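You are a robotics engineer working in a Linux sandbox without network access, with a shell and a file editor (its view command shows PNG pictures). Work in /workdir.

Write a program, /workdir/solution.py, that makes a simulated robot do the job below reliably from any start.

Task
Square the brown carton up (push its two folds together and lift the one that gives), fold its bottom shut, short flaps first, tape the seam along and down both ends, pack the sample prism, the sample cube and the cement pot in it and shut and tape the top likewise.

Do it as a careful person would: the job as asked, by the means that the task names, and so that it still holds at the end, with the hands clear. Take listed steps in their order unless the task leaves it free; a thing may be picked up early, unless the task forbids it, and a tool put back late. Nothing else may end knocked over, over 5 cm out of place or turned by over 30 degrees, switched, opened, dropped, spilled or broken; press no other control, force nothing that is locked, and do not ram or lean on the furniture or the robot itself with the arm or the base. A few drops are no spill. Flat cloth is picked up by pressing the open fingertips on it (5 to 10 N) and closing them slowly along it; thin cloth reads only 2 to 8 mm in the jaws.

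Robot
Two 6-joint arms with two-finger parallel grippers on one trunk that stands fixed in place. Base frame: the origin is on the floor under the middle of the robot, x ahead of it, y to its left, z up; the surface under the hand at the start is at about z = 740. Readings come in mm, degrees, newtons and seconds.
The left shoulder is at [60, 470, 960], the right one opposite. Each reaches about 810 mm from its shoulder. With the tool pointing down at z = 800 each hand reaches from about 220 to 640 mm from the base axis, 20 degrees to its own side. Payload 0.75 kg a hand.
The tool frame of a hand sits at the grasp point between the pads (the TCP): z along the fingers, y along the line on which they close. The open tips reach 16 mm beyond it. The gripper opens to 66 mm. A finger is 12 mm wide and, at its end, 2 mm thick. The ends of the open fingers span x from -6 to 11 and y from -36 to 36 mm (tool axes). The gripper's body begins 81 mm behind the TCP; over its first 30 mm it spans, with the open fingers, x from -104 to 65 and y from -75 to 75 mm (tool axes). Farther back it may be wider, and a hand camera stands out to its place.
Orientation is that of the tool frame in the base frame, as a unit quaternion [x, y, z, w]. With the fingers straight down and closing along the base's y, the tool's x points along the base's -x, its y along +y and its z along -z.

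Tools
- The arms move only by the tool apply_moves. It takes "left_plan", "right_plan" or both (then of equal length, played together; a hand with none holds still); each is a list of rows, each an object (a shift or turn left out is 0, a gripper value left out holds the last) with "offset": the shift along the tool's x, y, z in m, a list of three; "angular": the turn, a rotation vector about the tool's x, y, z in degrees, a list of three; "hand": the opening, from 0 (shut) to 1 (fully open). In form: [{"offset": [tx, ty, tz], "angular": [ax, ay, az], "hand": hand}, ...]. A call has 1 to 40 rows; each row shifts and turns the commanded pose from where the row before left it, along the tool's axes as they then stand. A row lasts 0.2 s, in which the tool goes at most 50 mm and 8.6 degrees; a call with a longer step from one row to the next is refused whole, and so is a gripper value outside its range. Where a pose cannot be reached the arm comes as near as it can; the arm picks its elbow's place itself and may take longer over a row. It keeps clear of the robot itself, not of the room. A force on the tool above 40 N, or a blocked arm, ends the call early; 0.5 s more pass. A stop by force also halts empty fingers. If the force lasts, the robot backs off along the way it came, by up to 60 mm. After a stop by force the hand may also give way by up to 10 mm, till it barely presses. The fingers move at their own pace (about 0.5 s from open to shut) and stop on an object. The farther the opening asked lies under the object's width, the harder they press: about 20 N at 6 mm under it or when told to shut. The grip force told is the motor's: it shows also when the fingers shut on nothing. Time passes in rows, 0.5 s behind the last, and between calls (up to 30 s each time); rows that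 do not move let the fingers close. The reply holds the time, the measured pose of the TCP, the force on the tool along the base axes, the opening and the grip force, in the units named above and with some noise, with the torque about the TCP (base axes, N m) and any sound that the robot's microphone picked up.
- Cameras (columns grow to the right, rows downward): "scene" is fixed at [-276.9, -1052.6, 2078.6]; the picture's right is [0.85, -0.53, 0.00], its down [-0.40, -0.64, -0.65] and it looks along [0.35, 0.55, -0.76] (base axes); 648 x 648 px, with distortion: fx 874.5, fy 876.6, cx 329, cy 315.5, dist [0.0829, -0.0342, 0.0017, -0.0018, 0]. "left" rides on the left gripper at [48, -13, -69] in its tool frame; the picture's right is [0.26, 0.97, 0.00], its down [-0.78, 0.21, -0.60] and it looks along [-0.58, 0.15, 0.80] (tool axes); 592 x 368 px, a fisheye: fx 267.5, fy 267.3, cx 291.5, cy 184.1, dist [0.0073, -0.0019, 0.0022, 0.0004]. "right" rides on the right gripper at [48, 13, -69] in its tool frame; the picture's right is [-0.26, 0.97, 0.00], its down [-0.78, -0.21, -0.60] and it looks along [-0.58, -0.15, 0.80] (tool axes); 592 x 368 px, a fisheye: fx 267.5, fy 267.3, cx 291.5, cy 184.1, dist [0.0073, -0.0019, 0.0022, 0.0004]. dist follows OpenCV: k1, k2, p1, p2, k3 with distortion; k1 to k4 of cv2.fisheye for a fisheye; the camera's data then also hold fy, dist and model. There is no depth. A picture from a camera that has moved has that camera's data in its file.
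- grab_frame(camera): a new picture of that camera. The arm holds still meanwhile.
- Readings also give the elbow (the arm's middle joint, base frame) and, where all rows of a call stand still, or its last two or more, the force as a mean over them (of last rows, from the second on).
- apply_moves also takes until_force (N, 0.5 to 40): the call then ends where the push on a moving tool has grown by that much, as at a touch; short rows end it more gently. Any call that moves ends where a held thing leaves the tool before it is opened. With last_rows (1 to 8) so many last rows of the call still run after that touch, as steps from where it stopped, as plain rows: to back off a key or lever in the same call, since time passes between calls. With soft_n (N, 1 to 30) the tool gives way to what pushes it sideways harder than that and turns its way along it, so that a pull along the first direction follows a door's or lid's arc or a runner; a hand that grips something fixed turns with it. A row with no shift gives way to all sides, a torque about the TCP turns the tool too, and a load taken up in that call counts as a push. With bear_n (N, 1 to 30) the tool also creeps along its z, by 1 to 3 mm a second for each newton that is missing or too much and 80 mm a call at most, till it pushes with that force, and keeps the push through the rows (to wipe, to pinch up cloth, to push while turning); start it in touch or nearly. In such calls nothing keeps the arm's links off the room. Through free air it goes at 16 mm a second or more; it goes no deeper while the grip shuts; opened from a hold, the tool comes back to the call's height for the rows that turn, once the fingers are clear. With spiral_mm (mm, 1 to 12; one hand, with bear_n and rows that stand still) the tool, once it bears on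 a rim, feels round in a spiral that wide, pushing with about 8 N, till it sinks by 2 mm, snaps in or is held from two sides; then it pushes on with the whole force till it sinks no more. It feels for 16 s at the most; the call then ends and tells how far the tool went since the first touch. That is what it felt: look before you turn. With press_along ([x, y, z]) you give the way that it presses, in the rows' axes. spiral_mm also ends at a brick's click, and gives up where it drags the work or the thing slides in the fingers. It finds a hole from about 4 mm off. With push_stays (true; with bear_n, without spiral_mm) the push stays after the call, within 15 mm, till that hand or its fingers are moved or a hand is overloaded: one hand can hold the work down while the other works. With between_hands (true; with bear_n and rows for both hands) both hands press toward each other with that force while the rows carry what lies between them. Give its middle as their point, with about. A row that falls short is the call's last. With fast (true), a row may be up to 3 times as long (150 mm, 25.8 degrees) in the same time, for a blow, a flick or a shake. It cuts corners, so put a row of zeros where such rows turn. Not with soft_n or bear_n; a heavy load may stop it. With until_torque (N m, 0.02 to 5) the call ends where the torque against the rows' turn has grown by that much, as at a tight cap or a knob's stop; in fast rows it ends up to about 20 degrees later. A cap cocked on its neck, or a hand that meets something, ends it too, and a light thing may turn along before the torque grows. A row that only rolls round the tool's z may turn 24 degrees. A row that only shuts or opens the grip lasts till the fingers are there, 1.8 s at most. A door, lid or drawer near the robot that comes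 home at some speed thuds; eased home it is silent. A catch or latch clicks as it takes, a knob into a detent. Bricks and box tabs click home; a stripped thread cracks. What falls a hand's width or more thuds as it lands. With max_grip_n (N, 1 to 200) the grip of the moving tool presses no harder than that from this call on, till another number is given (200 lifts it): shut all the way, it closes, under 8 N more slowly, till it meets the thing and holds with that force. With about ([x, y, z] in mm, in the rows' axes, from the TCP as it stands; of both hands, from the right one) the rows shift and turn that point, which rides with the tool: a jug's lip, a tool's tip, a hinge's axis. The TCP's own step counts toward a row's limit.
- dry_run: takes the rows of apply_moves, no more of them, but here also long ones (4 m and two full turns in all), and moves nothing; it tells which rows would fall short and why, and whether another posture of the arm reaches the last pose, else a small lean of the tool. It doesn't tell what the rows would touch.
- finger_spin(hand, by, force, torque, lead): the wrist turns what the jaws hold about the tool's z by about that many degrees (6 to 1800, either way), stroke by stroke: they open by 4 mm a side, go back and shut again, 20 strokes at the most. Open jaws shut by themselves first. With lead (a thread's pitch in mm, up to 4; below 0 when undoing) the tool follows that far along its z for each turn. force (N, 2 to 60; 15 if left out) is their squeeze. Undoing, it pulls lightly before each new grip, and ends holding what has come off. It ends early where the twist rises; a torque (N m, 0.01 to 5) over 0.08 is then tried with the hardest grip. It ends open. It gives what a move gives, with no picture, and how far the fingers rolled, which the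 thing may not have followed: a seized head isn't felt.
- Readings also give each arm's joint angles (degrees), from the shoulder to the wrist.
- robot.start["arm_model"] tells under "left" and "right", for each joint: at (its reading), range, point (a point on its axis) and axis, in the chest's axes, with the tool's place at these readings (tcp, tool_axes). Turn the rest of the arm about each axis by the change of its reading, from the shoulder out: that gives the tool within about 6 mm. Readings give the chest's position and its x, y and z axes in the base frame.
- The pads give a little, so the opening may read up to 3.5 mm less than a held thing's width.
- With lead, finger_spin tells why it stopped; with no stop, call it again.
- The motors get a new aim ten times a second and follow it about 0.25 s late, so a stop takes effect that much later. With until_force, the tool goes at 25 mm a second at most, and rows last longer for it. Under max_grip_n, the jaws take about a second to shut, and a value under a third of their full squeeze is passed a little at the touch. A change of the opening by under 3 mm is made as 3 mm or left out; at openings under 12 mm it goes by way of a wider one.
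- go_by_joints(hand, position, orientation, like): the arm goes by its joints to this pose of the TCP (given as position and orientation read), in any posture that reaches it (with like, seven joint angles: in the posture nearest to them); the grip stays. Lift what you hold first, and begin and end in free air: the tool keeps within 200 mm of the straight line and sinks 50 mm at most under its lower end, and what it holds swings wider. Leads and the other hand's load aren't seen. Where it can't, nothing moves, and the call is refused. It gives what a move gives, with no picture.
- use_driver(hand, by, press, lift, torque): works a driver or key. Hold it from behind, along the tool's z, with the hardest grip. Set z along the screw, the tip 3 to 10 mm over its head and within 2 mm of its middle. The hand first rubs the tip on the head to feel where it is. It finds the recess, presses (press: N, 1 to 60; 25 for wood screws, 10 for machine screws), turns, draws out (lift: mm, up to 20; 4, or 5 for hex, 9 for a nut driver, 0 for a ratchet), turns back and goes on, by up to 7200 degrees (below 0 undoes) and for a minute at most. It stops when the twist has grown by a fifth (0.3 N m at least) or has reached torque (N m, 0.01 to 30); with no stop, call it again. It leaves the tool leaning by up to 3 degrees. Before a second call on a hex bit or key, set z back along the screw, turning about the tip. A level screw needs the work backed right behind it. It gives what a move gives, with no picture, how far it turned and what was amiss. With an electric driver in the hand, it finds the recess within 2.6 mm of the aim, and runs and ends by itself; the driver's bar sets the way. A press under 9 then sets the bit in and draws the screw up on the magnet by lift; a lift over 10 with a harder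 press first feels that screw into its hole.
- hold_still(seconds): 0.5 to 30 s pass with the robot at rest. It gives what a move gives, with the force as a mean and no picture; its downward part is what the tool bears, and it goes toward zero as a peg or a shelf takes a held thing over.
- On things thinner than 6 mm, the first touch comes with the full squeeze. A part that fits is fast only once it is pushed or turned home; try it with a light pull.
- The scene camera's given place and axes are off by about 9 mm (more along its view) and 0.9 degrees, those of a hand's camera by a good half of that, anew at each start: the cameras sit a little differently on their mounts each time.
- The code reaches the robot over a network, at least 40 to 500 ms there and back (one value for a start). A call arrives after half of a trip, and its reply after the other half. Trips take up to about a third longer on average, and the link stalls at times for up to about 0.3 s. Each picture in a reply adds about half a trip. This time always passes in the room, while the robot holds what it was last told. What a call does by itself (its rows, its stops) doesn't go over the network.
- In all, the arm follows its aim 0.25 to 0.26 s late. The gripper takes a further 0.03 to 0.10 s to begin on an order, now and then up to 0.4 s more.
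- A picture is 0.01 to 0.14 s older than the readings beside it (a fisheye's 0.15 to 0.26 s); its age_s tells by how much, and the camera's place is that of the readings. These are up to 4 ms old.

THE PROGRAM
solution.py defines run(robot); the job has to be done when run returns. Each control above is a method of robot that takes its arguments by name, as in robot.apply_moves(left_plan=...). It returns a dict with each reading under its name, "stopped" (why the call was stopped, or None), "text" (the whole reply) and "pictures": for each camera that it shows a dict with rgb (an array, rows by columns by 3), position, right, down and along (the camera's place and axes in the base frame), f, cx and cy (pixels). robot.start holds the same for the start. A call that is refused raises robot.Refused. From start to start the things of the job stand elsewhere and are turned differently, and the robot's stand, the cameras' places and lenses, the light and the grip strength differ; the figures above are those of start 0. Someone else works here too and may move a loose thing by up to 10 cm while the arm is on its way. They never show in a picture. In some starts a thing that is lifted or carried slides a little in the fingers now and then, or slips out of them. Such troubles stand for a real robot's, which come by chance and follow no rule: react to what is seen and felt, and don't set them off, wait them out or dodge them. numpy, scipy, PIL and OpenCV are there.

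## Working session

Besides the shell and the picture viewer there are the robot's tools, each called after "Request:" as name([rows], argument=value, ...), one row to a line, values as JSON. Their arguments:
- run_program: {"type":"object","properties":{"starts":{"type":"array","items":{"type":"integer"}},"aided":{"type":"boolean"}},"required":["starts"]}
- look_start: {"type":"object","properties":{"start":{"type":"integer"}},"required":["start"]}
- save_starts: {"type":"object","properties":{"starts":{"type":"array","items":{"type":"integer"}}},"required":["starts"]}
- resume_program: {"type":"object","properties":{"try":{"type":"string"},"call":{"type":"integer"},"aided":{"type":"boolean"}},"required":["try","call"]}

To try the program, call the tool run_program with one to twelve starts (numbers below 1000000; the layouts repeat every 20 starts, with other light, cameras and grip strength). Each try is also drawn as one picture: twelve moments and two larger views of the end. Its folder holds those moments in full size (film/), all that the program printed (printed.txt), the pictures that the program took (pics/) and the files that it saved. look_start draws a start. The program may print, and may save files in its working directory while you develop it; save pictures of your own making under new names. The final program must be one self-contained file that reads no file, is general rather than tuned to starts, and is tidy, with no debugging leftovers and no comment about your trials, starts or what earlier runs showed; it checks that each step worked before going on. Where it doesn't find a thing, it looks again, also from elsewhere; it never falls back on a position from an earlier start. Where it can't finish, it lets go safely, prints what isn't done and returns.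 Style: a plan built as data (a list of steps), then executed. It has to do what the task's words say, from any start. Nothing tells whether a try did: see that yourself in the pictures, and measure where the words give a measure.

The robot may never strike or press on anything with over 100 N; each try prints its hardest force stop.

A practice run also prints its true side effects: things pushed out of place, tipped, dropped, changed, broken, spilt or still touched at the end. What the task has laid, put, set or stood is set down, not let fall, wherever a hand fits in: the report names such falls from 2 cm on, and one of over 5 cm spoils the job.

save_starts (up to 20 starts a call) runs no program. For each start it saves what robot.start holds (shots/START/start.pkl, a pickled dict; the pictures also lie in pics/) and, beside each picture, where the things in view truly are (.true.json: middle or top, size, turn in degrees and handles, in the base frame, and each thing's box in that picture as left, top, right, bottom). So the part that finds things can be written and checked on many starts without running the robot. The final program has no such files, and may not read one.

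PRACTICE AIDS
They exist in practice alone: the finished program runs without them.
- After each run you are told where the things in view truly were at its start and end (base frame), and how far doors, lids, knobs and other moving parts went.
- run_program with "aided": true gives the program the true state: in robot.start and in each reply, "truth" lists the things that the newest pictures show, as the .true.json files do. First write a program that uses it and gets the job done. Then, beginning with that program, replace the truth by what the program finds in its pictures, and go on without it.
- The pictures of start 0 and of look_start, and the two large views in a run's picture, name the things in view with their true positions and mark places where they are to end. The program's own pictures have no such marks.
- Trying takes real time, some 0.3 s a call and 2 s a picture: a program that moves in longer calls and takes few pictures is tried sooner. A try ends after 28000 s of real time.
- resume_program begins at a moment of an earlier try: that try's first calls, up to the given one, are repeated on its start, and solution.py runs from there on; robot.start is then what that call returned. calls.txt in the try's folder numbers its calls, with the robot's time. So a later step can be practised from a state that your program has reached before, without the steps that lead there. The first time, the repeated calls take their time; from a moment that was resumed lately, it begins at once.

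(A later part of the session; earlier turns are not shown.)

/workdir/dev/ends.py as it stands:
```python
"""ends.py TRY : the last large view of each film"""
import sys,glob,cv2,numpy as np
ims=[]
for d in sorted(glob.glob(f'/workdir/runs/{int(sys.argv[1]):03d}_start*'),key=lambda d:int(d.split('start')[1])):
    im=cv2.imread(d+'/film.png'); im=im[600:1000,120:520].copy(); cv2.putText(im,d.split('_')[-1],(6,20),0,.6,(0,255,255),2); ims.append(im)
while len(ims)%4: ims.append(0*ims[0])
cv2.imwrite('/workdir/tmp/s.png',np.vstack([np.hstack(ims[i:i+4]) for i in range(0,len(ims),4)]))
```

Request:
run_program(starts=[96,97,98,100,101,102,103,104,105,106,107,108])

```text
start 96: the program ran to its end; ended at 1843 s after 1159 calls; force stops 0; side effects: none; picture: runs/126_start96/film.png
truly, at the start (base frame, mm): brown carton middle [400.0, -115.0, 742.0], turned -90.0 degrees; sample prism middle [582.0, 134.0, 760.0], turned -57.0 degrees; brown carton inside top [350.0, -115.0, 828.0], turned -90.0 degrees; sample cube middle [466.0, 58.0, 765.0], turned -169.0 degrees; cement pot middle [341.0, 141.0, 763.0], turned 51.0 degrees; brown carton back wall middle [400.0, -285.0, 752.0], turned to 178.0 degrees (shut 90.0, open 0.0); brown carton back bottom flap middle [301.0, -285.0, 752.0], turned to 0.0 degrees (shut 90.0, open 0.0); brown carton front bottom flap middle [301.0, -115.0, 742.0], turned to 0.0 degrees (shut 90.0, open 0.0); brown carton left wall middle [400.0, -80.0, 749.0], turned to 2.0 degrees (shut 90.0, open 0.0); brown carton left bottom flap middle [305.0, -80.0, 749.0], turned to 0.0 degrees (shut 90.0, open 0.0); brown carton back top flap middle [499.0, -285.0, 752.0], turned to 0.0 degrees (shut 90.0, open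 0.0); brown carton front top flap middle [499.0, -115.0, 742.0], turned to 0.0 degrees (shut 90.0, open 0.0); brown carton left top flap middle [495.0, -80.0, 749.0], turned to 0.0 degrees (shut 90.0, open 0.0); blue tape gun middle [414.0, -556.0, 769.0], turned 10.0 degrees
truly, at the end (base frame, mm): brown carton middle [408.0, -74.0, 797.0], turned -91.0 degrees; blue tape gun middle [413.0, -559.0, 769.0], turned 10.0 degrees
truly, parts that move: brown carton back wall turns from 90 (shut) to 0 (open) degrees: 178 at the start, 46 to 178 on the way, 90.7 at the end; brown carton back bottom flap turns from 90 (shut) to 0 (open) degrees: 0 at the start, -0.1 to 90.7 on the way, 90 at the end; brown carton front bottom flap turns from 90 (shut) to 0 (open) degrees: 0 at the start, 0 to 90.6 on the way, 90 at the end; brown carton left wall turns from 90 (shut) to 0 (open) degrees: 2 at the start, 2 to 134 on the way, 89.3 at the end; brown carton left bottom flap turns from 90 (shut) to 0 (open) degrees: 0 at the start, 0 to 160.4 on the way, 89.7 at the end; brown carton back top flap turns from 90 (shut) to 0 (open) degrees: 0 at the start, -0.8 to 90.3 on the way, 90.3 at the end; brown carton front top flap turns from 90 (shut) to 0 (open) degrees: 0 at the start, -0.5 to 90.7 on the way, 90 at the end; brown carton left top flap turns from 90 (shut) to 0 (open) degrees: 0 at the start, 0 to 113.8 on the way, 90 at the end
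pack cube: stopped in row 7 (left hand): the held thing left the tool

start 97: the program ran to its end; ended at 2539 s after 1405 calls; force stops 1, the hardest at 47 N; side effects: none; picture: runs/126_start97/film.png
truly, at the start (base frame, mm): brown carton middle [347.0, -151.0, 742.0], turned -71.0 degrees; sample prism middle [434.0, 267.0, 760.0], turned -100.0 degrees; brown carton inside top [300.0, -167.0, 828.0], turned -71.0 degrees; sample cube middle [364.0, 112.0, 765.0], turned -90.0 degrees; cement pot middle [582.0, 156.0, 763.0], turned -134.0 degrees; brown carton left wall middle [336.0, -117.0, 749.0], turned to 2.0 degrees (shut 90.0, open 0.0); brown carton left bottom flap middle [246.0, -148.0, 749.0], turned to 0.0 degrees (shut 90.0, open 0.0); brown carton front bottom flap middle [254.0, -183.0, 742.0], turned to 0.0 degrees (shut 90.0, open 0.0); brown carton left top flap middle [426.0, -87.0, 749.0], turned to 0.0 degrees (shut 90.0, open 0.0); brown carton front top flap middle [441.0, -118.0, 742.0], turned to 0.0 degrees (shut 90.0, open 0.0); brown carton back wall middle [402.0, -311.0, 752.0], turned to 178.0 degrees (shut 90.0, open 0.0); brown carton back bottom flap middle [309.0, -343.0, 752.0], turned to 0.0 degrees (shut 90.0, open 0.0); brown carton back top flap middle [496.0, -279.0, 752.0], turned to 0.0 degrees (shut 90.0, open 0.0); brown carton right wall middle [414.0, -345.0, 745.0], turned to 2.0 degrees (shut 90.0, open 0.0); brown carton right bottom flap middle [324.0, -375.0, 745.0], turned to -0.0 degrees (shut 90.0, open 0.0); brown carton right top flap middle [504.0, -314.0, 745.0], turned to -0.0 degrees (shut 90.0, open 0.0)
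truly, at the end (base frame, mm): brown carton middle [407.0, -76.0, 797.0], turned -87.0 degrees; brown carton right top flap middle [323.0, -160.0, 849.0], turned to 90.6 degrees (shut 90.0, open 0.0)
truly, parts that move: brown carton left wall turns from 90 (shut) to 0 (open) degrees: 2 at the start, 2 to 133.9 on the way, 89.4 at the end; brown carton left bottom flap turns from 90 (shut) to 0 (open) degrees: 0 at the start, 0 to 159.2 on the way, 89.7 at the end; brown carton front bottom flap turns from 90 (shut) to 0 (open) degrees: 0 at the start, 0 to 90.5 on the way, 90.1 at the end; brown carton left top flap turns from 90 (shut) to 0 (open) degrees: 0 at the start, 0 to 114.4 on the way, 90 at the end; brown carton front top flap turns from 90 (shut) to 0 (open) degrees: 0 at the start, -0.5 to 91.1 on the way, 90 at the end; brown carton back wall turns from 90 (shut) to 0 (open) degrees: 178 at the start, 46.1 to 178 on the way, 90.6 at the end; brown carton back bottom flap turns from 90 (shut) to 0 (open) degrees: 0 at the start, 0 to 90.6 on the way, 90 at the end; brown carton back top flap turns from 90 (shut) to 0 (open) degrees: 0 at the start, -1.8 to 90.3 on the way, 90.3 at the end
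tape bottom: stopped in row 21 (right hand): the held thing left the tool
take gun: the right arm cannot reach [ 626. -469.  974.]
centre bottom: stopped in row 36 (right hand): the force on the tool passed its limit at 47 N (the readings are from after the stop)
gun back again: stopped in row 29 (right hand): the held thing left the tool

start 98: the program ran to its end; ended at 2114 s after 1157 calls; force stops 0; side effects: none; picture: runs/126_start98/film.png
truly, at the start (base frame, mm): brown carton middle [385.0, -118.0, 742.0], turned -106.0 degrees; sample prism middle [539.0, 68.0, 760.0], turned -104.0 degrees; brown carton inside top [338.0, -104.0, 828.0], turned -106.0 degrees; sample cube middle [418.0, 73.0, 765.0], turned -10.0 degrees; cement pot middle [347.0, 185.0, 763.0], turned 173.0 degrees; brown carton left bottom flap middle [304.0, -57.0, 749.0], turned to 0.0 degrees (shut 90.0, open 0.0); brown carton front bottom flap middle [290.0, -90.0, 742.0], turned to 0.0 degrees (shut 90.0, open 0.0); brown carton left wall middle [395.0, -84.0, 749.0], turned to 2.0 degrees (shut 90.0, open 0.0); brown carton back bottom flap middle [243.0, -253.0, 752.0], turned to 0.0 degrees (shut 90.0, open 0.0); brown carton back wall middle [338.0, -281.0, 752.0], turned to 178.0 degrees (shut 90.0, open 0.0); brown carton right bottom flap middle [237.0, -288.0, 745.0], turned to -0.0 degrees (shut 90.0, open 0.0); brown carton right wall middle [328.0, -315.0, 745.0], turned to 2.0 degrees (shut 90.0, open 0.0); brown carton left top flap middle [486.0, -111.0, 749.0], turned to 0.0 degrees (shut 90.0, open 0.0); brown carton front top flap middle [480.0, -145.0, 742.0], turned to 0.0 degrees (shut 90.0, open 0.0); brown carton back top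 flap middle [433.0, -309.0, 752.0], turned to 0.0 degrees (shut 90.0, open 0.0); brown carton right top flap middle [419.0, -341.0, 745.0], turned to -0.0 degrees (shut 90.0, open 0.0)
truly, at the end (base frame, mm): brown carton middle [413.0, -78.0, 797.0], turned -91.0 degrees; brown carton right top flap middle [323.0, -158.0, 848.0], turned to 91.4 degrees (shut 90.0, open 0.0)
truly, parts that move: brown carton left bottom flap turns from 90 (shut) to 0 (open) degrees: 0 at the start, 0 to 160.1 on the way, 89.7 at the end; brown carton front bottom flap turns from 90 (shut) to 0 (open) degrees: 0 at the start, 0 to 90.4 on the way, 90 at the end; brown carton left wall turns from 90 (shut) to 0 (open) degrees: 2 at the start, 2 to 133.8 on the way, 88.3 at the end; brown carton back bottom flap turns from 90 (shut) to 0 (open) degrees: 0 at the start, 0 to 90.5 on the way, 90 at the end; brown carton back wall turns from 90 (shut) to 0 (open) degrees: 178 at the start, 46.2 to 178 on the way, 91.7 at the end; brown carton right bottom flap turns from 90 (shut) to 0 (open) degrees: -0 at the start, -0 to 158 on the way, 89.7 at the end; brown carton right wall turns from 90 (shut) to 0 (open) degrees: 2 at the start, 2 to 133.8 on the way, 88.3 at the end; brown carton left top flap turns from 90 (shut) to 0 (open) degrees: 0 at the start, 0 to 114.2 on the way, 90 at the end

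start 100: the program ran to its end; ended at 1495 s after 1116 calls; force stops 0; side effects: none; picture: runs/126_start100/film.png
truly, at the start (base frame, mm): brown carton middle [299.0, -120.0, 742.0], turned -108.0 degrees; sample prism middle [467.0, 183.0, 760.0], turned -58.0 degrees; brown carton inside top [252.0, -104.0, 828.0], turned -108.0 degrees; sample cube middle [293.0, 56.0, 765.0], turned 89.0 degrees; cement pot middle [257.0, 182.0, 763.0], turned 11.0 degrees; brown carton front top flap middle [393.0, -151.0, 742.0], turned to 0.0 degrees (shut 90.0, open 0.0); brown carton left top flap middle [400.0, -116.0, 749.0], turned to 0.0 degrees (shut 90.0, open 0.0); brown carton left wall middle [310.0, -86.0, 749.0], turned to 2.0 degrees (shut 90.0, open 0.0); brown carton back top flap middle [339.0, -312.0, 752.0], turned to 0.0 degrees (shut 90.0, open 0.0); leaflet middle [604.0, -163.0, 873.0], turned -86.0 degrees; brown carton back wall middle [246.0, -281.0, 752.0], turned to 178.0 degrees (shut 90.0, open 0.0); brown carton left bottom flap middle [220.0, -57.0, 749.0], turned to 0.0 degrees (shut 90.0, open 0.0); brown carton front bottom flap middle [205.0, -89.0, 742.0], turned to 0.0 degrees (shut 90.0, open 0.0); brown carton back bottom flap middle [152.0, -250.0, 752.0], turned to 0.0 degrees (shut 90.0, open 0.0)
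truly, at the end (base frame, mm): brown carton middle [412.0, -77.0, 797.0], turned -92.0 degrees; blue tape gun middle [386.0, -590.0, 769.0], turned -16.0 degrees; brown carton right top flap middle [322.0, -156.0, 849.0], turned to 90.0 degrees (shut 90.0, open 0.0)
truly, parts that move: brown carton front top flap turns from 90 (shut) to 0 (open) degrees: 0 at the start, -0.1 to 90.8 on the way, 90.1 at the end; brown carton left top flap turns from 90 (shut) to 0 (open) degrees: 0 at the start, 0 to 113.5 on the way, 90 at the end; brown carton left wall turns from 90 (shut) to 0 (open) degrees: 2 at the start, 2 to 133.7 on the way, 87.7 at the end; brown carton back top flap turns from 90 (shut) to 0 (open) degrees: 0 at the start, -2.2 to 90.3 on the way, 90.3 at the end; brown carton back wall turns from 90 (shut) to 0 (open) degrees: 178 at the start, 46.3 to 178 on the way, 92.3 at the end; brown carton left bottom flap turns from 90 (shut) to 0 (open) degrees: 0 at the start, 0 to 160.2 on the way, 89.7 at the end; brown carton front bottom flap turns from 90 (shut) to 0 (open) degrees: 0 at the start, 0 to 90.3 on the way, 90 at the end; brown carton back bottom flap turns from 90 (shut) to 0 (open) degrees: 0 at the start, 0 to 90.3 on the way, 89.9 at the end

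start 101: the program ran to its end; ended at 1848 s after 1086 calls; force stops 0; side effects: none; picture: runs/126_start101/film.png
truly, at the start (base frame, mm): brown carton middle [403.0, -170.0, 742.0], turned -65.0 degrees; sample prism middle [548.0, 182.0, 760.0], turned 73.0 degrees; brown carton inside top [358.0, -191.0, 828.0], turned -65.0 degrees; sample cube middle [441.0, 40.0, 765.0], turned 98.0 degrees; cement pot middle [378.0, 191.0, 763.0], turned 21.0 degrees; brown carton front bottom flap middle [313.0, -212.0, 742.0], turned to 0.0 degrees (shut 90.0, open 0.0); brown carton left wall middle [388.0, -138.0, 749.0], turned to 2.0 degrees (shut 90.0, open 0.0); brown carton left bottom flap middle [302.0, -178.0, 749.0], turned to 0.0 degrees (shut 90.0, open 0.0); brown carton back wall middle [474.0, -324.0, 752.0], turned to 178.0 degrees (shut 90.0, open 0.0); brown carton back bottom flap middle [384.0, -366.0, 752.0], turned to 0.0 degrees (shut 90.0, open 0.0); brown carton front top flap middle [493.0, -129.0, 742.0], turned to 0.0 degrees (shut 90.0, open 0.0); brown carton left top flap middle [474.0, -98.0, 749.0], turned to 0.0 degrees (shut 90.0, open 0.0); brown carton back top flap middle [564.0, -283.0, 752.0], turned to 0.0 degrees (shut 90.0, open 0.0)
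truly, at the end (base frame, mm): brown carton middle [416.0, -79.0, 797.0], turned -91.0 degrees; brown carton right top flap middle [326.0, -160.0, 849.0], turned to 90.6 degrees (shut 90.0, open 0.0)
truly, parts that move: brown carton front bottom flap turns from 90 (shut) to 0 (open) degrees: 0 at the start, 0 to 90.3 on the way, 90 at the end; brown carton left wall turns from 90 (shut) to 0 (open) degrees: 2 at the start, 2 to 133.9 on the way, 87.8 at the end; brown carton left bottom flap turns from 90 (shut) to 0 (open) degrees: 0 at the start, 0 to 160.1 on the way, 89.7 at the end; brown carton back wall turns from 90 (shut) to 0 (open) degrees: 178 at the start, 46.1 to 178 on the way, 92.2 at the end; brown carton back bottom flap turns from 90 (shut) to 0 (open) degrees: 0 at the start, 0 to 90.3 on the way, 90 at the end; brown carton front top flap turns from 90 (shut) to 0 (open) degrees: 0 at the start, -0.7 to 90.9 on the way, 90 at the end; brown carton left top flap turns from 90 (shut) to 0 (open) degrees: 0 at the start, 0 to 114.5 on the way, 90 at the end; brown carton back top flap turns from 90 (shut) to 0 (open) degrees: 0 at the start, -2.4 to 90.3 on the way, 90.3 at the end

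start 102: the program ran to its end; ended at 1831 s after 1108 calls; force stops 0; side effects: none; picture: runs/126_start102/film.png
truly, at the start (base frame, mm): brown carton middle [282.0, -102.0, 742.0], turned -107.0 degrees; sample prism middle [474.0, 245.0, 760.0], turned 47.0 degrees; brown carton inside top [234.0, -88.0, 828.0], turned -107.0 degrees; sample cube middle [303.0, 107.0, 765.0], turned -111.0 degrees; cement pot middle [248.0, 230.0, 763.0], turned 139.0 degrees; brown carton left top flap middle [383.0, -95.0, 749.0], turned to 0.0 degrees (shut 90.0, open 0.0); brown carton left wall middle [292.0, -68.0, 749.0], turned to 2.0 degrees (shut 90.0, open 0.0); brown carton front top flap middle [377.0, -130.0, 742.0], turned to 0.0 degrees (shut 90.0, open 0.0); brown carton left bottom flap middle [201.0, -41.0, 749.0], turned to 0.0 degrees (shut 90.0, open 0.0); brown carton back top flap middle [328.0, -293.0, 752.0], turned to 0.0 degrees (shut 90.0, open 0.0); brown carton front bottom flap middle [187.0, -74.0, 742.0], turned to 0.0 degrees (shut 90.0, open 0.0); brown carton back wall middle [233.0, -265.0, 752.0], turned to 178.0 degrees (shut 90.0, open 0.0); brown carton right top flap middle [314.0, -325.0, 745.0], turned to -0.0 degrees (shut 90.0, open 0.0); brown carton right wall middle [223.0, -299.0, 745.0], turned to 2.0 degrees (shut 90.0, open 0.0); brown carton back bottom flap middle [139.0, -237.0, 752.0], turned to 0.0 degrees (shut 90.0, open 0.0); leaflet middle [683.0, -131.0, 873.0], turned -82.0 degrees
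truly, at the end (base frame, mm): brown carton middle [416.0, -83.0, 797.0], turned -91.0 degrees; blue tape gun middle [358.0, -549.0, 769.0], turned 37.0 degrees; brown carton right top flap middle [326.0, -161.0, 848.0], turned to 90.9 degrees (shut 90.0, open 0.0)
truly, parts that move: brown carton left top flap turns from 90 (shut) to 0 (open) degrees: 0 at the start, 0 to 114 on the way, 90 at the end; brown carton left wall turns from 90 (shut) to 0 (open) degrees: 2 at the start, 2 to 134 on the way, 89 at the end; brown carton front top flap turns from 90 (shut) to 0 (open) degrees: 0 at the start, -0.2 to 91.1 on the way, 90 at the end; brown carton left bottom flap turns from 90 (shut) to 0 (open) degrees: 0 at the start, 0 to 160.3 on the way, 89.7 at the end; brown carton back top flap turns from 90 (shut) to 0 (open) degrees: 0 at the start, -2.6 to 90.3 on the way, 90.3 at the end; brown carton front bottom flap turns from 90 (shut) to 0 (open) degrees: 0 at the start, 0 to 90.5 on the way, 90.2 at the end; brown carton back wall turns from 90 (shut) to 0 (open) degrees: 178 at the start, 46 to 178 on the way, 91 at the end; brown carton right top flap turns from 90 (shut) to 0 (open) degrees: -0 at the start, -0 to 158 on the way, 90.9 at the end

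start 103: the program ran to its end; ended at 2465 s after 1428 calls; force stops 0; side effects: none; picture: runs/126_start103/film.png
truly, at the start (base frame, mm): brown carton middle [285.0, -77.0, 742.0], turned -86.0 degrees; sample prism middle [542.0, 85.0, 760.0], turned -36.0 degrees; brown carton inside top [236.0, -81.0, 828.0], turned -86.0 degrees; sample cube middle [298.0, 110.0, 765.0], turned -45.0 degrees; cement pot middle [366.0, 203.0, 763.0], turned 167.0 degrees; brown carton back top flap middle [395.0, -241.0, 752.0], turned to 0.0 degrees (shut 90.0, open 0.0); brown carton back wall middle [296.0, -247.0, 752.0], turned to 178.0 degrees (shut 90.0, open 0.0); brown carton front top flap middle [384.0, -71.0, 742.0], turned to 0.0 degrees (shut 90.0, open 0.0); brown carton left top flap middle [378.0, -36.0, 749.0], turned to 0.0 degrees (shut 90.0, open 0.0); brown carton left wall middle [283.0, -42.0, 749.0], turned to 2.0 degrees (shut 90.0, open 0.0); brown carton back bottom flap middle [198.0, -253.0, 752.0], turned to 0.0 degrees (shut 90.0, open 0.0); brown carton front bottom flap middle [187.0, -84.0, 742.0], turned to 0.0 degrees (shut 90.0, open 0.0); brown carton left bottom flap middle [188.0, -49.0, 749.0], turned to 0.0 degrees (shut 90.0, open 0.0); leaflet middle [769.0, -230.0, 873.0], turned -92.0 degrees; blue tape gun middle [443.0, -558.0, 769.0], turned 18.0 degrees
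truly, at the end (base frame, mm): brown carton middle [246.0, 79.0, 881.0], turned -74.0 degrees; sample prism middle [459.0, 180.0, 760.0], turned -66.0 degrees; brown carton inside top [329.0, 102.0, 931.0], turned -74.0 degrees; sample cube middle [406.0, 331.0, 765.0], turned -21.0 degrees; cement pot middle [316.0, 276.0, 763.0], turned 165.0 degrees; brown carton left bottom flap middle [307.0, 175.0, 933.0], turned to 90.0 degrees (shut 90.0, open 0.0); brown carton left wall middle [297.0, 216.0, 881.0], turned to 87.8 degrees (shut 90.0, open 0.0); blue tape gun middle [348.0, -306.0, 827.0], turned -106.0 degrees; brown carton back bottom flap middle [373.0, 108.0, 938.0], turned to 89.1 degrees (shut 90.0, open 0.0); brown carton front bottom flap middle [287.0, 90.0, 937.0], turned to 90.3 degrees (shut 90.0, open 0.0)
truly, parts that move: brown carton back top flap turns from 90 (shut) to 0 (open) degrees: 0 at the start, -3.2 to 2.9 on the way, 1.4 at the end; brown carton back wall turns from 90 (shut) to 0 (open) degrees: 178 at the start, 46 to 178 on the way, 92.2 at the end; brown carton front top flap turns from 90 (shut) to 0 (open) degrees: 0 at the start, -1.7 to 5.3 on the way, -0.8 at the end; brown carton left top flap turns from 90 (shut) to 0 (open) degrees: 0 at the start, 0 to 0.1 on the way, 0.1 at the end; brown carton left wall turns from 90 (shut) to 0 (open) degrees: 2 at the start, 2 to 134 on the way, 87.8 at the end; brown carton back bottom flap turns from 90 (shut) to 0 (open) degrees: 0 at the start, -1.5 to 90.5 on the way, 89.1 at the end; brown carton front bottom flap turns from 90 (shut) to 0 (open) degrees: 0 at the start, -1.4 to 90.4 on the way, 90.3 at the end; brown carton left bottom flap turns from 90 (shut) to 0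 (open) degrees: 0 at the start, 0 to 158.8 on the way, 90 at the end
make room: the cement pot is no longer under the hand
make room: stopped in row 5 (left hand): the held thing left the tool
check bottom: the tape does not run all the way
tape bottom: the tape has not gone on in one strip
gun back: stopped in row 12 (right hand): the held thing left the tool
gun back: the carton is not to be seen as expected
gun back: the carton is not to be seen as expected
gun back: the carton is not to be seen as expected
gun back: the carton is not to be seen as expected
gun back: the carton is not to be seen as expected
gun back: the carton is not to be seen as expected
gun back: the carton is not to be seen as expected
not done: check bottom; turn upright; centre top; pack prism; pack cube; pack pot; shut top; take gun again; tape top; gun back again; check top; hands clear

start 104: the program ran to its end; ended at 1685 s after 1148 calls; force stops 0; side effects: none; picture: runs/126_start104/film.png
truly, at the start (base frame, mm): brown carton middle [393.0, -97.0, 742.0], turned -65.0 degrees; sample prism middle [533.0, 240.0, 760.0], turned 53.0 degrees; brown carton inside top [348.0, -118.0, 828.0], turned -65.0 degrees; sample cube middle [423.0, 108.0, 765.0], turned 70.0 degrees; cement pot middle [389.0, 239.0, 763.0], turned 21.0 degrees; brown carton left bottom flap middle [292.0, -105.0, 749.0], turned to 0.0 degrees (shut 90.0, open 0.0); brown carton front bottom flap middle [304.0, -139.0, 742.0], turned to 0.0 degrees (shut 90.0, open 0.0); brown carton left wall middle [378.0, -65.0, 749.0], turned to 2.0 degrees (shut 90.0, open 0.0); brown carton left top flap middle [465.0, -25.0, 749.0], turned to 0.0 degrees (shut 90.0, open 0.0); brown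 carton back bottom flap middle [375.0, -293.0, 752.0], turned to 0.0 degrees (shut 90.0, open 0.0); brown carton front top flap middle [483.0, -56.0, 742.0], turned to 0.0 degrees (shut 90.0, open 0.0); brown carton back wall middle [465.0, -251.0, 752.0], turned to 178.0 degrees (shut 90.0, open 0.0); brown carton right bottom flap middle [393.0, -323.0, 745.0], turned to -0.0 degrees (shut 90.0, open 0.0); brown carton right wall middle [480.0, -283.0, 745.0], turned to 2.0 degrees (shut 90.0, open 0.0); brown carton back top flap middle [554.0, -210.0, 752.0], turned to 0.0 degrees (shut 90.0, open 0.0)
truly, at the end (base frame, mm): brown carton middle [415.0, -75.0, 797.0], turned -89.0 degrees; blue tape gun middle [480.0, -520.0, 769.0], turned 19.0 degrees; brown carton right top flap middle [329.0, -157.0, 849.0], turned to 90.1 degrees (shut 90.0, open 0.0)
truly, parts that move: brown carton left bottom flap turns from 90 (shut) to 0 (open) degrees: 0 at the start, 0 to 159.5 on the way, 89.7 at the end; brown carton front bottom flap turns from 90 (shut) to 0 (open) degrees: 0 at the start, 0 to 90.5 on the way, 90 at the end; brown carton left wall turns from 90 (shut) to 0 (open) degrees: 2 at the start, 2 to 134 on the way, 89 at the end; brown carton left top flap turns from 90 (shut) to 0 (open) degrees: 0 at the start, 0 to 114.3 on the way, 90 at the end; brown carton back bottom flap turns from 90 (shut) to 0 (open) degrees: 0 at the start, -0.1 to 90.6 on the way, 90 at the end; brown carton front top flap turns from 90 (shut) to 0 (open) degrees: 0 at the start, -0.6 to 90.8 on the way, 90.1 at the end; brown carton back wall turns from 90 (shut) to 0 (open) degrees: 178 at the start, 46 to 178 on the way, 91 at the end; brown carton right bottom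 flap turns from 90 (shut) to 0 (open) degrees: -0 at the start, -0 to 158.4 on the way, 89.7 at the end

start 105: the program ran to its end; ended at 2025 s after 1168 calls; force stops 0; side effects: none; picture: runs/126_start105/film.png
truly, at the start (base frame, mm): brown carton middle [286.0, -157.0, 742.0], turned -66.0 degrees; sample prism middle [571.0, 40.0, 760.0], turned -162.0 degrees; brown carton inside top [240.0, -177.0, 828.0], turned -66.0 degrees; sample cube middle [393.0, 43.0, 765.0], turned 62.0 degrees; cement pot middle [323.0, 146.0, 763.0], turned -66.0 degrees; brown carton back wall middle [354.0, -313.0, 752.0], turned to 178.0 degrees (shut 90.0, open 0.0); brown carton right wall middle [368.0, -345.0, 745.0], turned to 2.0 degrees (shut 90.0, open 0.0); brown carton back top flap middle [444.0, -273.0, 752.0], turned to 0.0 degrees (shut 90.0, open 0.0); brown carton right top flap middle [455.0, -307.0, 745.0], turned to -0.0 degrees (shut 90.0, open 0.0); brown carton back bottom flap middle [263.0, -352.0, 752.0], turned to 0.0 degrees (shut 90.0, open 0.0); brown carton right bottom flap middle [281.0, -383.0, 745.0], turned to -0.0 degrees (shut 90.0, open 0.0); brown carton left top flap middle [359.0, -87.0, 749.0], turned to 0.0 degrees (shut 90.0, open 0.0); brown carton front top flap middle [376.0, -117.0, 742.0], turned to 0.0 degrees (shut 90.0, open 0.0); brown carton left wall middle [272.0, -125.0, 749.0], turned to 2.0 degrees (shut 90.0, open 0.0); blue tape gun middle [441.0, -537.0, 769.0], turned 8.0 degrees; brown carton front bottom flap middle [195.0, -197.0, 742.0], turned to 0.0 degrees (shut 90.0, open 0.0)
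truly, at the end (base frame, mm): brown carton middle [402.0, -83.0, 797.0], turned -93.0 degrees; blue tape gun middle [439.0, -540.0, 769.0], turned 7.0 degrees; brown carton right top flap middle [311.0, -160.0, 848.0], turned to 91.4 degrees (shut 90.0, open 0.0)
truly, parts that move: brown carton back wall turns from 90 (shut) to 0 (open) degrees: 178 at the start, 46.4 to 178 on the way, 91.7 at the end; brown carton right wall turns from 90 (shut) to 0 (open) degrees: 2 at the start, 2 to 133.6 on the way, 88.3 at the end; brown carton back top flap turns from 90 (shut) to 0 (open) degrees: 0 at the start, -2.7 to 90.3 on the way, 90.3 at the end; brown carton right top flap turns from 90 (shut) to 0 (open) degrees: -0 at the start, -0 to 158.2 on the way, 91.4 at the end; brown carton back bottom flap turns from 90 (shut) to 0 (open) degrees: 0 at the start, 0 to 90.4 on the way, 90 at the end; brown carton right bottom flap turns from 90 (shut) to 0 (open) degrees: -0 at the start, -0 to 158 on the way, 89.7 at the end; brown carton left top flap turns from 90 (shut) to 0 (open) degrees: 0 at the start, 0 to 111.5 on the way, 90 at the end; brown carton front top flap turns from 90 (shut) to 0 (open) degrees: 0 at the start, -0.2 to 90.9 on the way, 90 at the end

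start 106: the program ran to its end; ended at 1598 s after 1192 calls; force stops 0; side effects: none; picture: runs/126_start106/film.png
truly, at the start (base frame, mm): brown carton middle [404.0, -76.0, 742.0], turned -120.0 degrees; sample prism middle [505.0, 213.0, 760.0], turned 64.0 degrees; brown carton inside top [360.0, -51.0, 828.0], turned -120.0 degrees; sample cube middle [389.0, 176.0, 765.0], turned -130.0 degrees; cement pot middle [250.0, 143.0, 763.0], turned 170.0 degrees; brown carton front bottom flap middle [318.0, -26.0, 742.0], turned to 0.0 degrees (shut 90.0, open 0.0); brown carton left wall middle [421.0, -45.0, 749.0], turned to 2.0 degrees (shut 90.0, open 0.0); brown carton left bottom flap middle [339.0, 2.0, 749.0], turned to 0.0 degrees (shut 90.0, open 0.0); brown carton back wall middle [319.0, -223.0, 752.0], turned to 178.0 degrees (shut 90.0, open 0.0); brown carton back bottom flap middle [233.0, -174.0, 752.0], turned to 0.0 degrees (shut 90.0, open 0.0); brown carton front top flap middle [489.0, -125.0, 742.0], turned to 0.0 degrees (shut 90.0, open 0.0); brown carton left top flap middle [503.0, -92.0, 749.0], turned to 0.0 degrees (shut 90.0, open 0.0); brown carton back top flap middle [405.0, -272.0, 752.0], turned to 0.0 degrees (shut 90.0, open 0.0); leaflet middle [691.0, -223.0, 873.0], turned -88.0 degrees; blue tape gun middle [355.0, -469.0, 769.0], turned -2.0 degrees
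truly, at the end (base frame, mm): brown carton middle [397.0, -82.0, 797.0], turned -92.0 degrees; blue tape gun middle [353.0, -472.0, 769.0], turned -3.0 degrees; brown carton right top flap middle [308.0, -158.0, 849.0], turned to 90.0 degrees (shut 90.0, open 0.0)
truly, parts that move: brown carton front bottom flap turns from 90 (shut) to 0 (open) degrees: 0 at the start, -0.7 to 90.6 on the way, 90 at the end; brown carton left wall turns from 90 (shut) to 0 (open) degrees: 2 at the start, 2 to 134.2 on the way, 90.3 at the end; brown carton left bottom flap turns from 90 (shut) to 0 (open) degrees: 0 at the start, 0 to 160.4 on the way, 89.7 at the end; brown carton back wall turns from 90 (shut) to 0 (open) degrees: 178 at the start, 45.8 to 178 on the way, 89.7 at the end; brown carton back bottom flap turns from 90 (shut) to 0 (open) degrees: 0 at the start, -0.7 to 90.6 on the way, 90 at the end; brown carton front top flap turns from 90 (shut) to 0 (open) degrees: 0 at the start, -0.3 to 90.3 on the way, 90.1 at the end; brown carton left top flap turns from 90 (shut) to 0 (open) degrees: 0 at the start, 0 to 112.4 on the way, 90 at the end; brown carton back top flap turns from 90 (shut) to 0 (open) degrees: 0 at the start, -1.7 to 90.3 on the way, 90.3 at the end

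start 107: the program ran to its end; ended at 1702 s after 1224 calls; force stops 0; side effects: none; picture: runs/126_start107/film.png
truly, at the start (base frame, mm): brown carton middle [307.0, -143.0, 742.0], turned -81.0 degrees; sample prism middle [466.0, 32.0, 760.0], turned -65.0 degrees; brown carton inside top [258.0, -151.0, 828.0], turned -81.0 degrees; sample cube middle [611.0, 36.0, 765.0], turned -141.0 degrees; cement pot middle [461.0, 192.0, 763.0], turned -106.0 degrees; brown carton back top flap middle [432.0, -295.0, 752.0], turned to 0.0 degrees (shut 90.0, open 0.0); brown carton back wall middle [334.0, -311.0, 752.0], turned to 178.0 degrees (shut 90.0, open 0.0); brown carton front top flap middle [404.0, -127.0, 742.0], turned to 0.0 degrees (shut 90.0, open 0.0); brown carton left top flap middle [395.0, -93.0, 749.0], turned to 0.0 degrees (shut 90.0, open 0.0); brown carton left wall middle [301.0, -108.0, 749.0], turned to 2.0 degrees (shut 90.0, open 0.0); brown carton back bottom flap middle [236.0, -327.0, 752.0], turned to 0.0 degrees (shut 90.0, open 0.0); brown carton front bottom flap middle [209.0, -159.0, 742.0], turned to 0.0 degrees (shut 90.0, open 0.0); brown carton left bottom flap middle [208.0, -124.0, 749.0], turned to 0.0 degrees (shut 90.0, open 0.0); leaflet middle [726.0, -328.0, 873.0], turned -102.0 degrees
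truly, at the end (base frame, mm): brown carton middle [386.0, -80.0, 797.0], turned -95.0 degrees
truly, parts that move: brown carton back top flap turns from 90 (shut) to 0 (open) degrees: 0 at the start, -1.3 to 90.3 on the way, 90.3 at the end; brown carton back wall turns from 90 (shut) to 0 (open) degrees: 178 at the start, 45.9 to 178 on the way, 92.3 at the end; brown carton front top flap turns from 90 (shut) to 0 (open) degrees: 0 at the start, 0 to 90.8 on the way, 90.1 at the end; brown carton left top flap turns from 90 (shut) to 0 (open) degrees: 0 at the start, 0 to 113.5 on the way, 90 at the end; brown carton left wall turns from 90 (shut) to 0 (open) degrees: 2 at the start, 2 to 134.1 on the way, 87.7 at the end; brown carton back bottom flap turns from 90 (shut) to 0 (open) degrees: 0 at the start, 0 to 90.3 on the way, 90 at the end; brown carton front bottom flap turns from 90 (shut) to 0 (open) degrees: 0 at the start, 0 to 90.3 on the way, 90 at the end; brown carton left bottom flap turns from 90 (shut) to 0 (open) degrees: 0 at the start, 0 to 158.4 on the way, 89.8 at the end

start 108: the program ran to its end; ended at 1807 s after 1211 calls; force stops 0; side effects: none; picture: runs/126_start108/film.png
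truly, at the start (base frame, mm): brown carton middle [321.0, -219.0, 742.0], turned -96.0 degrees; sample prism middle [458.0, 96.0, 760.0], turned -113.0 degrees; brown carton inside top [272.0, -214.0, 828.0], turned -96.0 degrees; sample cube middle [349.0, 70.0, 765.0], turned 178.0 degrees; cement pot middle [292.0, 173.0, 763.0], turned 91.0 degrees; brown carton back top flap middle [402.0, -398.0, 752.0], turned to 0.0 degrees (shut 90.0, open 0.0); brown carton back wall middle [304.0, -388.0, 752.0], turned to 178.0 degrees (shut 90.0, open 0.0); brown carton front top flap middle [419.0, -229.0, 742.0], turned to 0.0 degrees (shut 90.0, open 0.0); brown carton left top flap middle [419.0, -194.0, 749.0], turned to 0.0 degrees (shut 90.0, open 0.0); brown carton back bottom flap middle [205.0, -378.0, 752.0], turned to 0.0 degrees (shut 90.0, open 0.0); brown carton left wall middle [324.0, -184.0, 749.0], turned to 2.0 degrees (shut 90.0, open 0.0); leaflet middle [660.0, -288.0, 873.0], turned -89.0 degrees; blue tape gun middle [444.0, -611.0, 769.0], turned 9.0 degrees; brown carton front bottom flap middle [223.0, -209.0, 742.0], turned to 0.0 degrees (shut 90.0, open 0.0); brown carton left bottom flap middle [230.0, -175.0, 749.0], turned to 0.0 degrees (shut 90.0, open 0.0)
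truly, at the end (base frame, mm): brown carton middle [403.0, -79.0, 797.0], turned -94.0 degrees; blue tape gun middle [448.0, -613.0, 769.0], turned 9.0 degrees; brown carton right top flap middle [310.0, -155.0, 849.0], turned to 90.0 degrees (shut 90.0, open 0.0)
truly, parts that move: brown carton back top flap turns from 90 (shut) to 0 (open) degrees: 0 at the start, -1 to 90.3 on the way, 90.3 at the end; brown carton back wall turns from 90 (shut) to 0 (open) degrees: 178 at the start, 45.5 to 178 on the way, 91.8 at the end; brown carton front top flap turns from 90 (shut) to 0 (open) degrees: 0 at the start, -0.2 to 90.9 on the way, 90 at the end; brown carton left top flap turns from 90 (shut) to 0 (open) degrees: 0 at the start, 0 to 111.4 on the way, 90 at the end; brown carton back bottom flap turns from 90 (shut) to 0 (open) degrees: 0 at the start, 0 to 90.3 on the way, 89.9 at the end; brown carton left wall turns from 90 (shut) to 0 (open) degrees: 2 at the start, 2 to 134.5 on the way, 88.2 at the end; brown carton front bottom flap turns from 90 (shut) to 0 (open) degrees: 0 at the start, 0 to 90.3 on the way, 90 at the end; brown carton left bottom flap turns from 90 (shut) to 0 (open) degrees: 0 at the start, 0 to 160.1 on the way, 89.7 at the end
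make room: stopped in row 6 (left hand): the held thing left the tool
```

```bash
cd /workdir; python3 dev/ends.py 126
```

```text
(no output)
```

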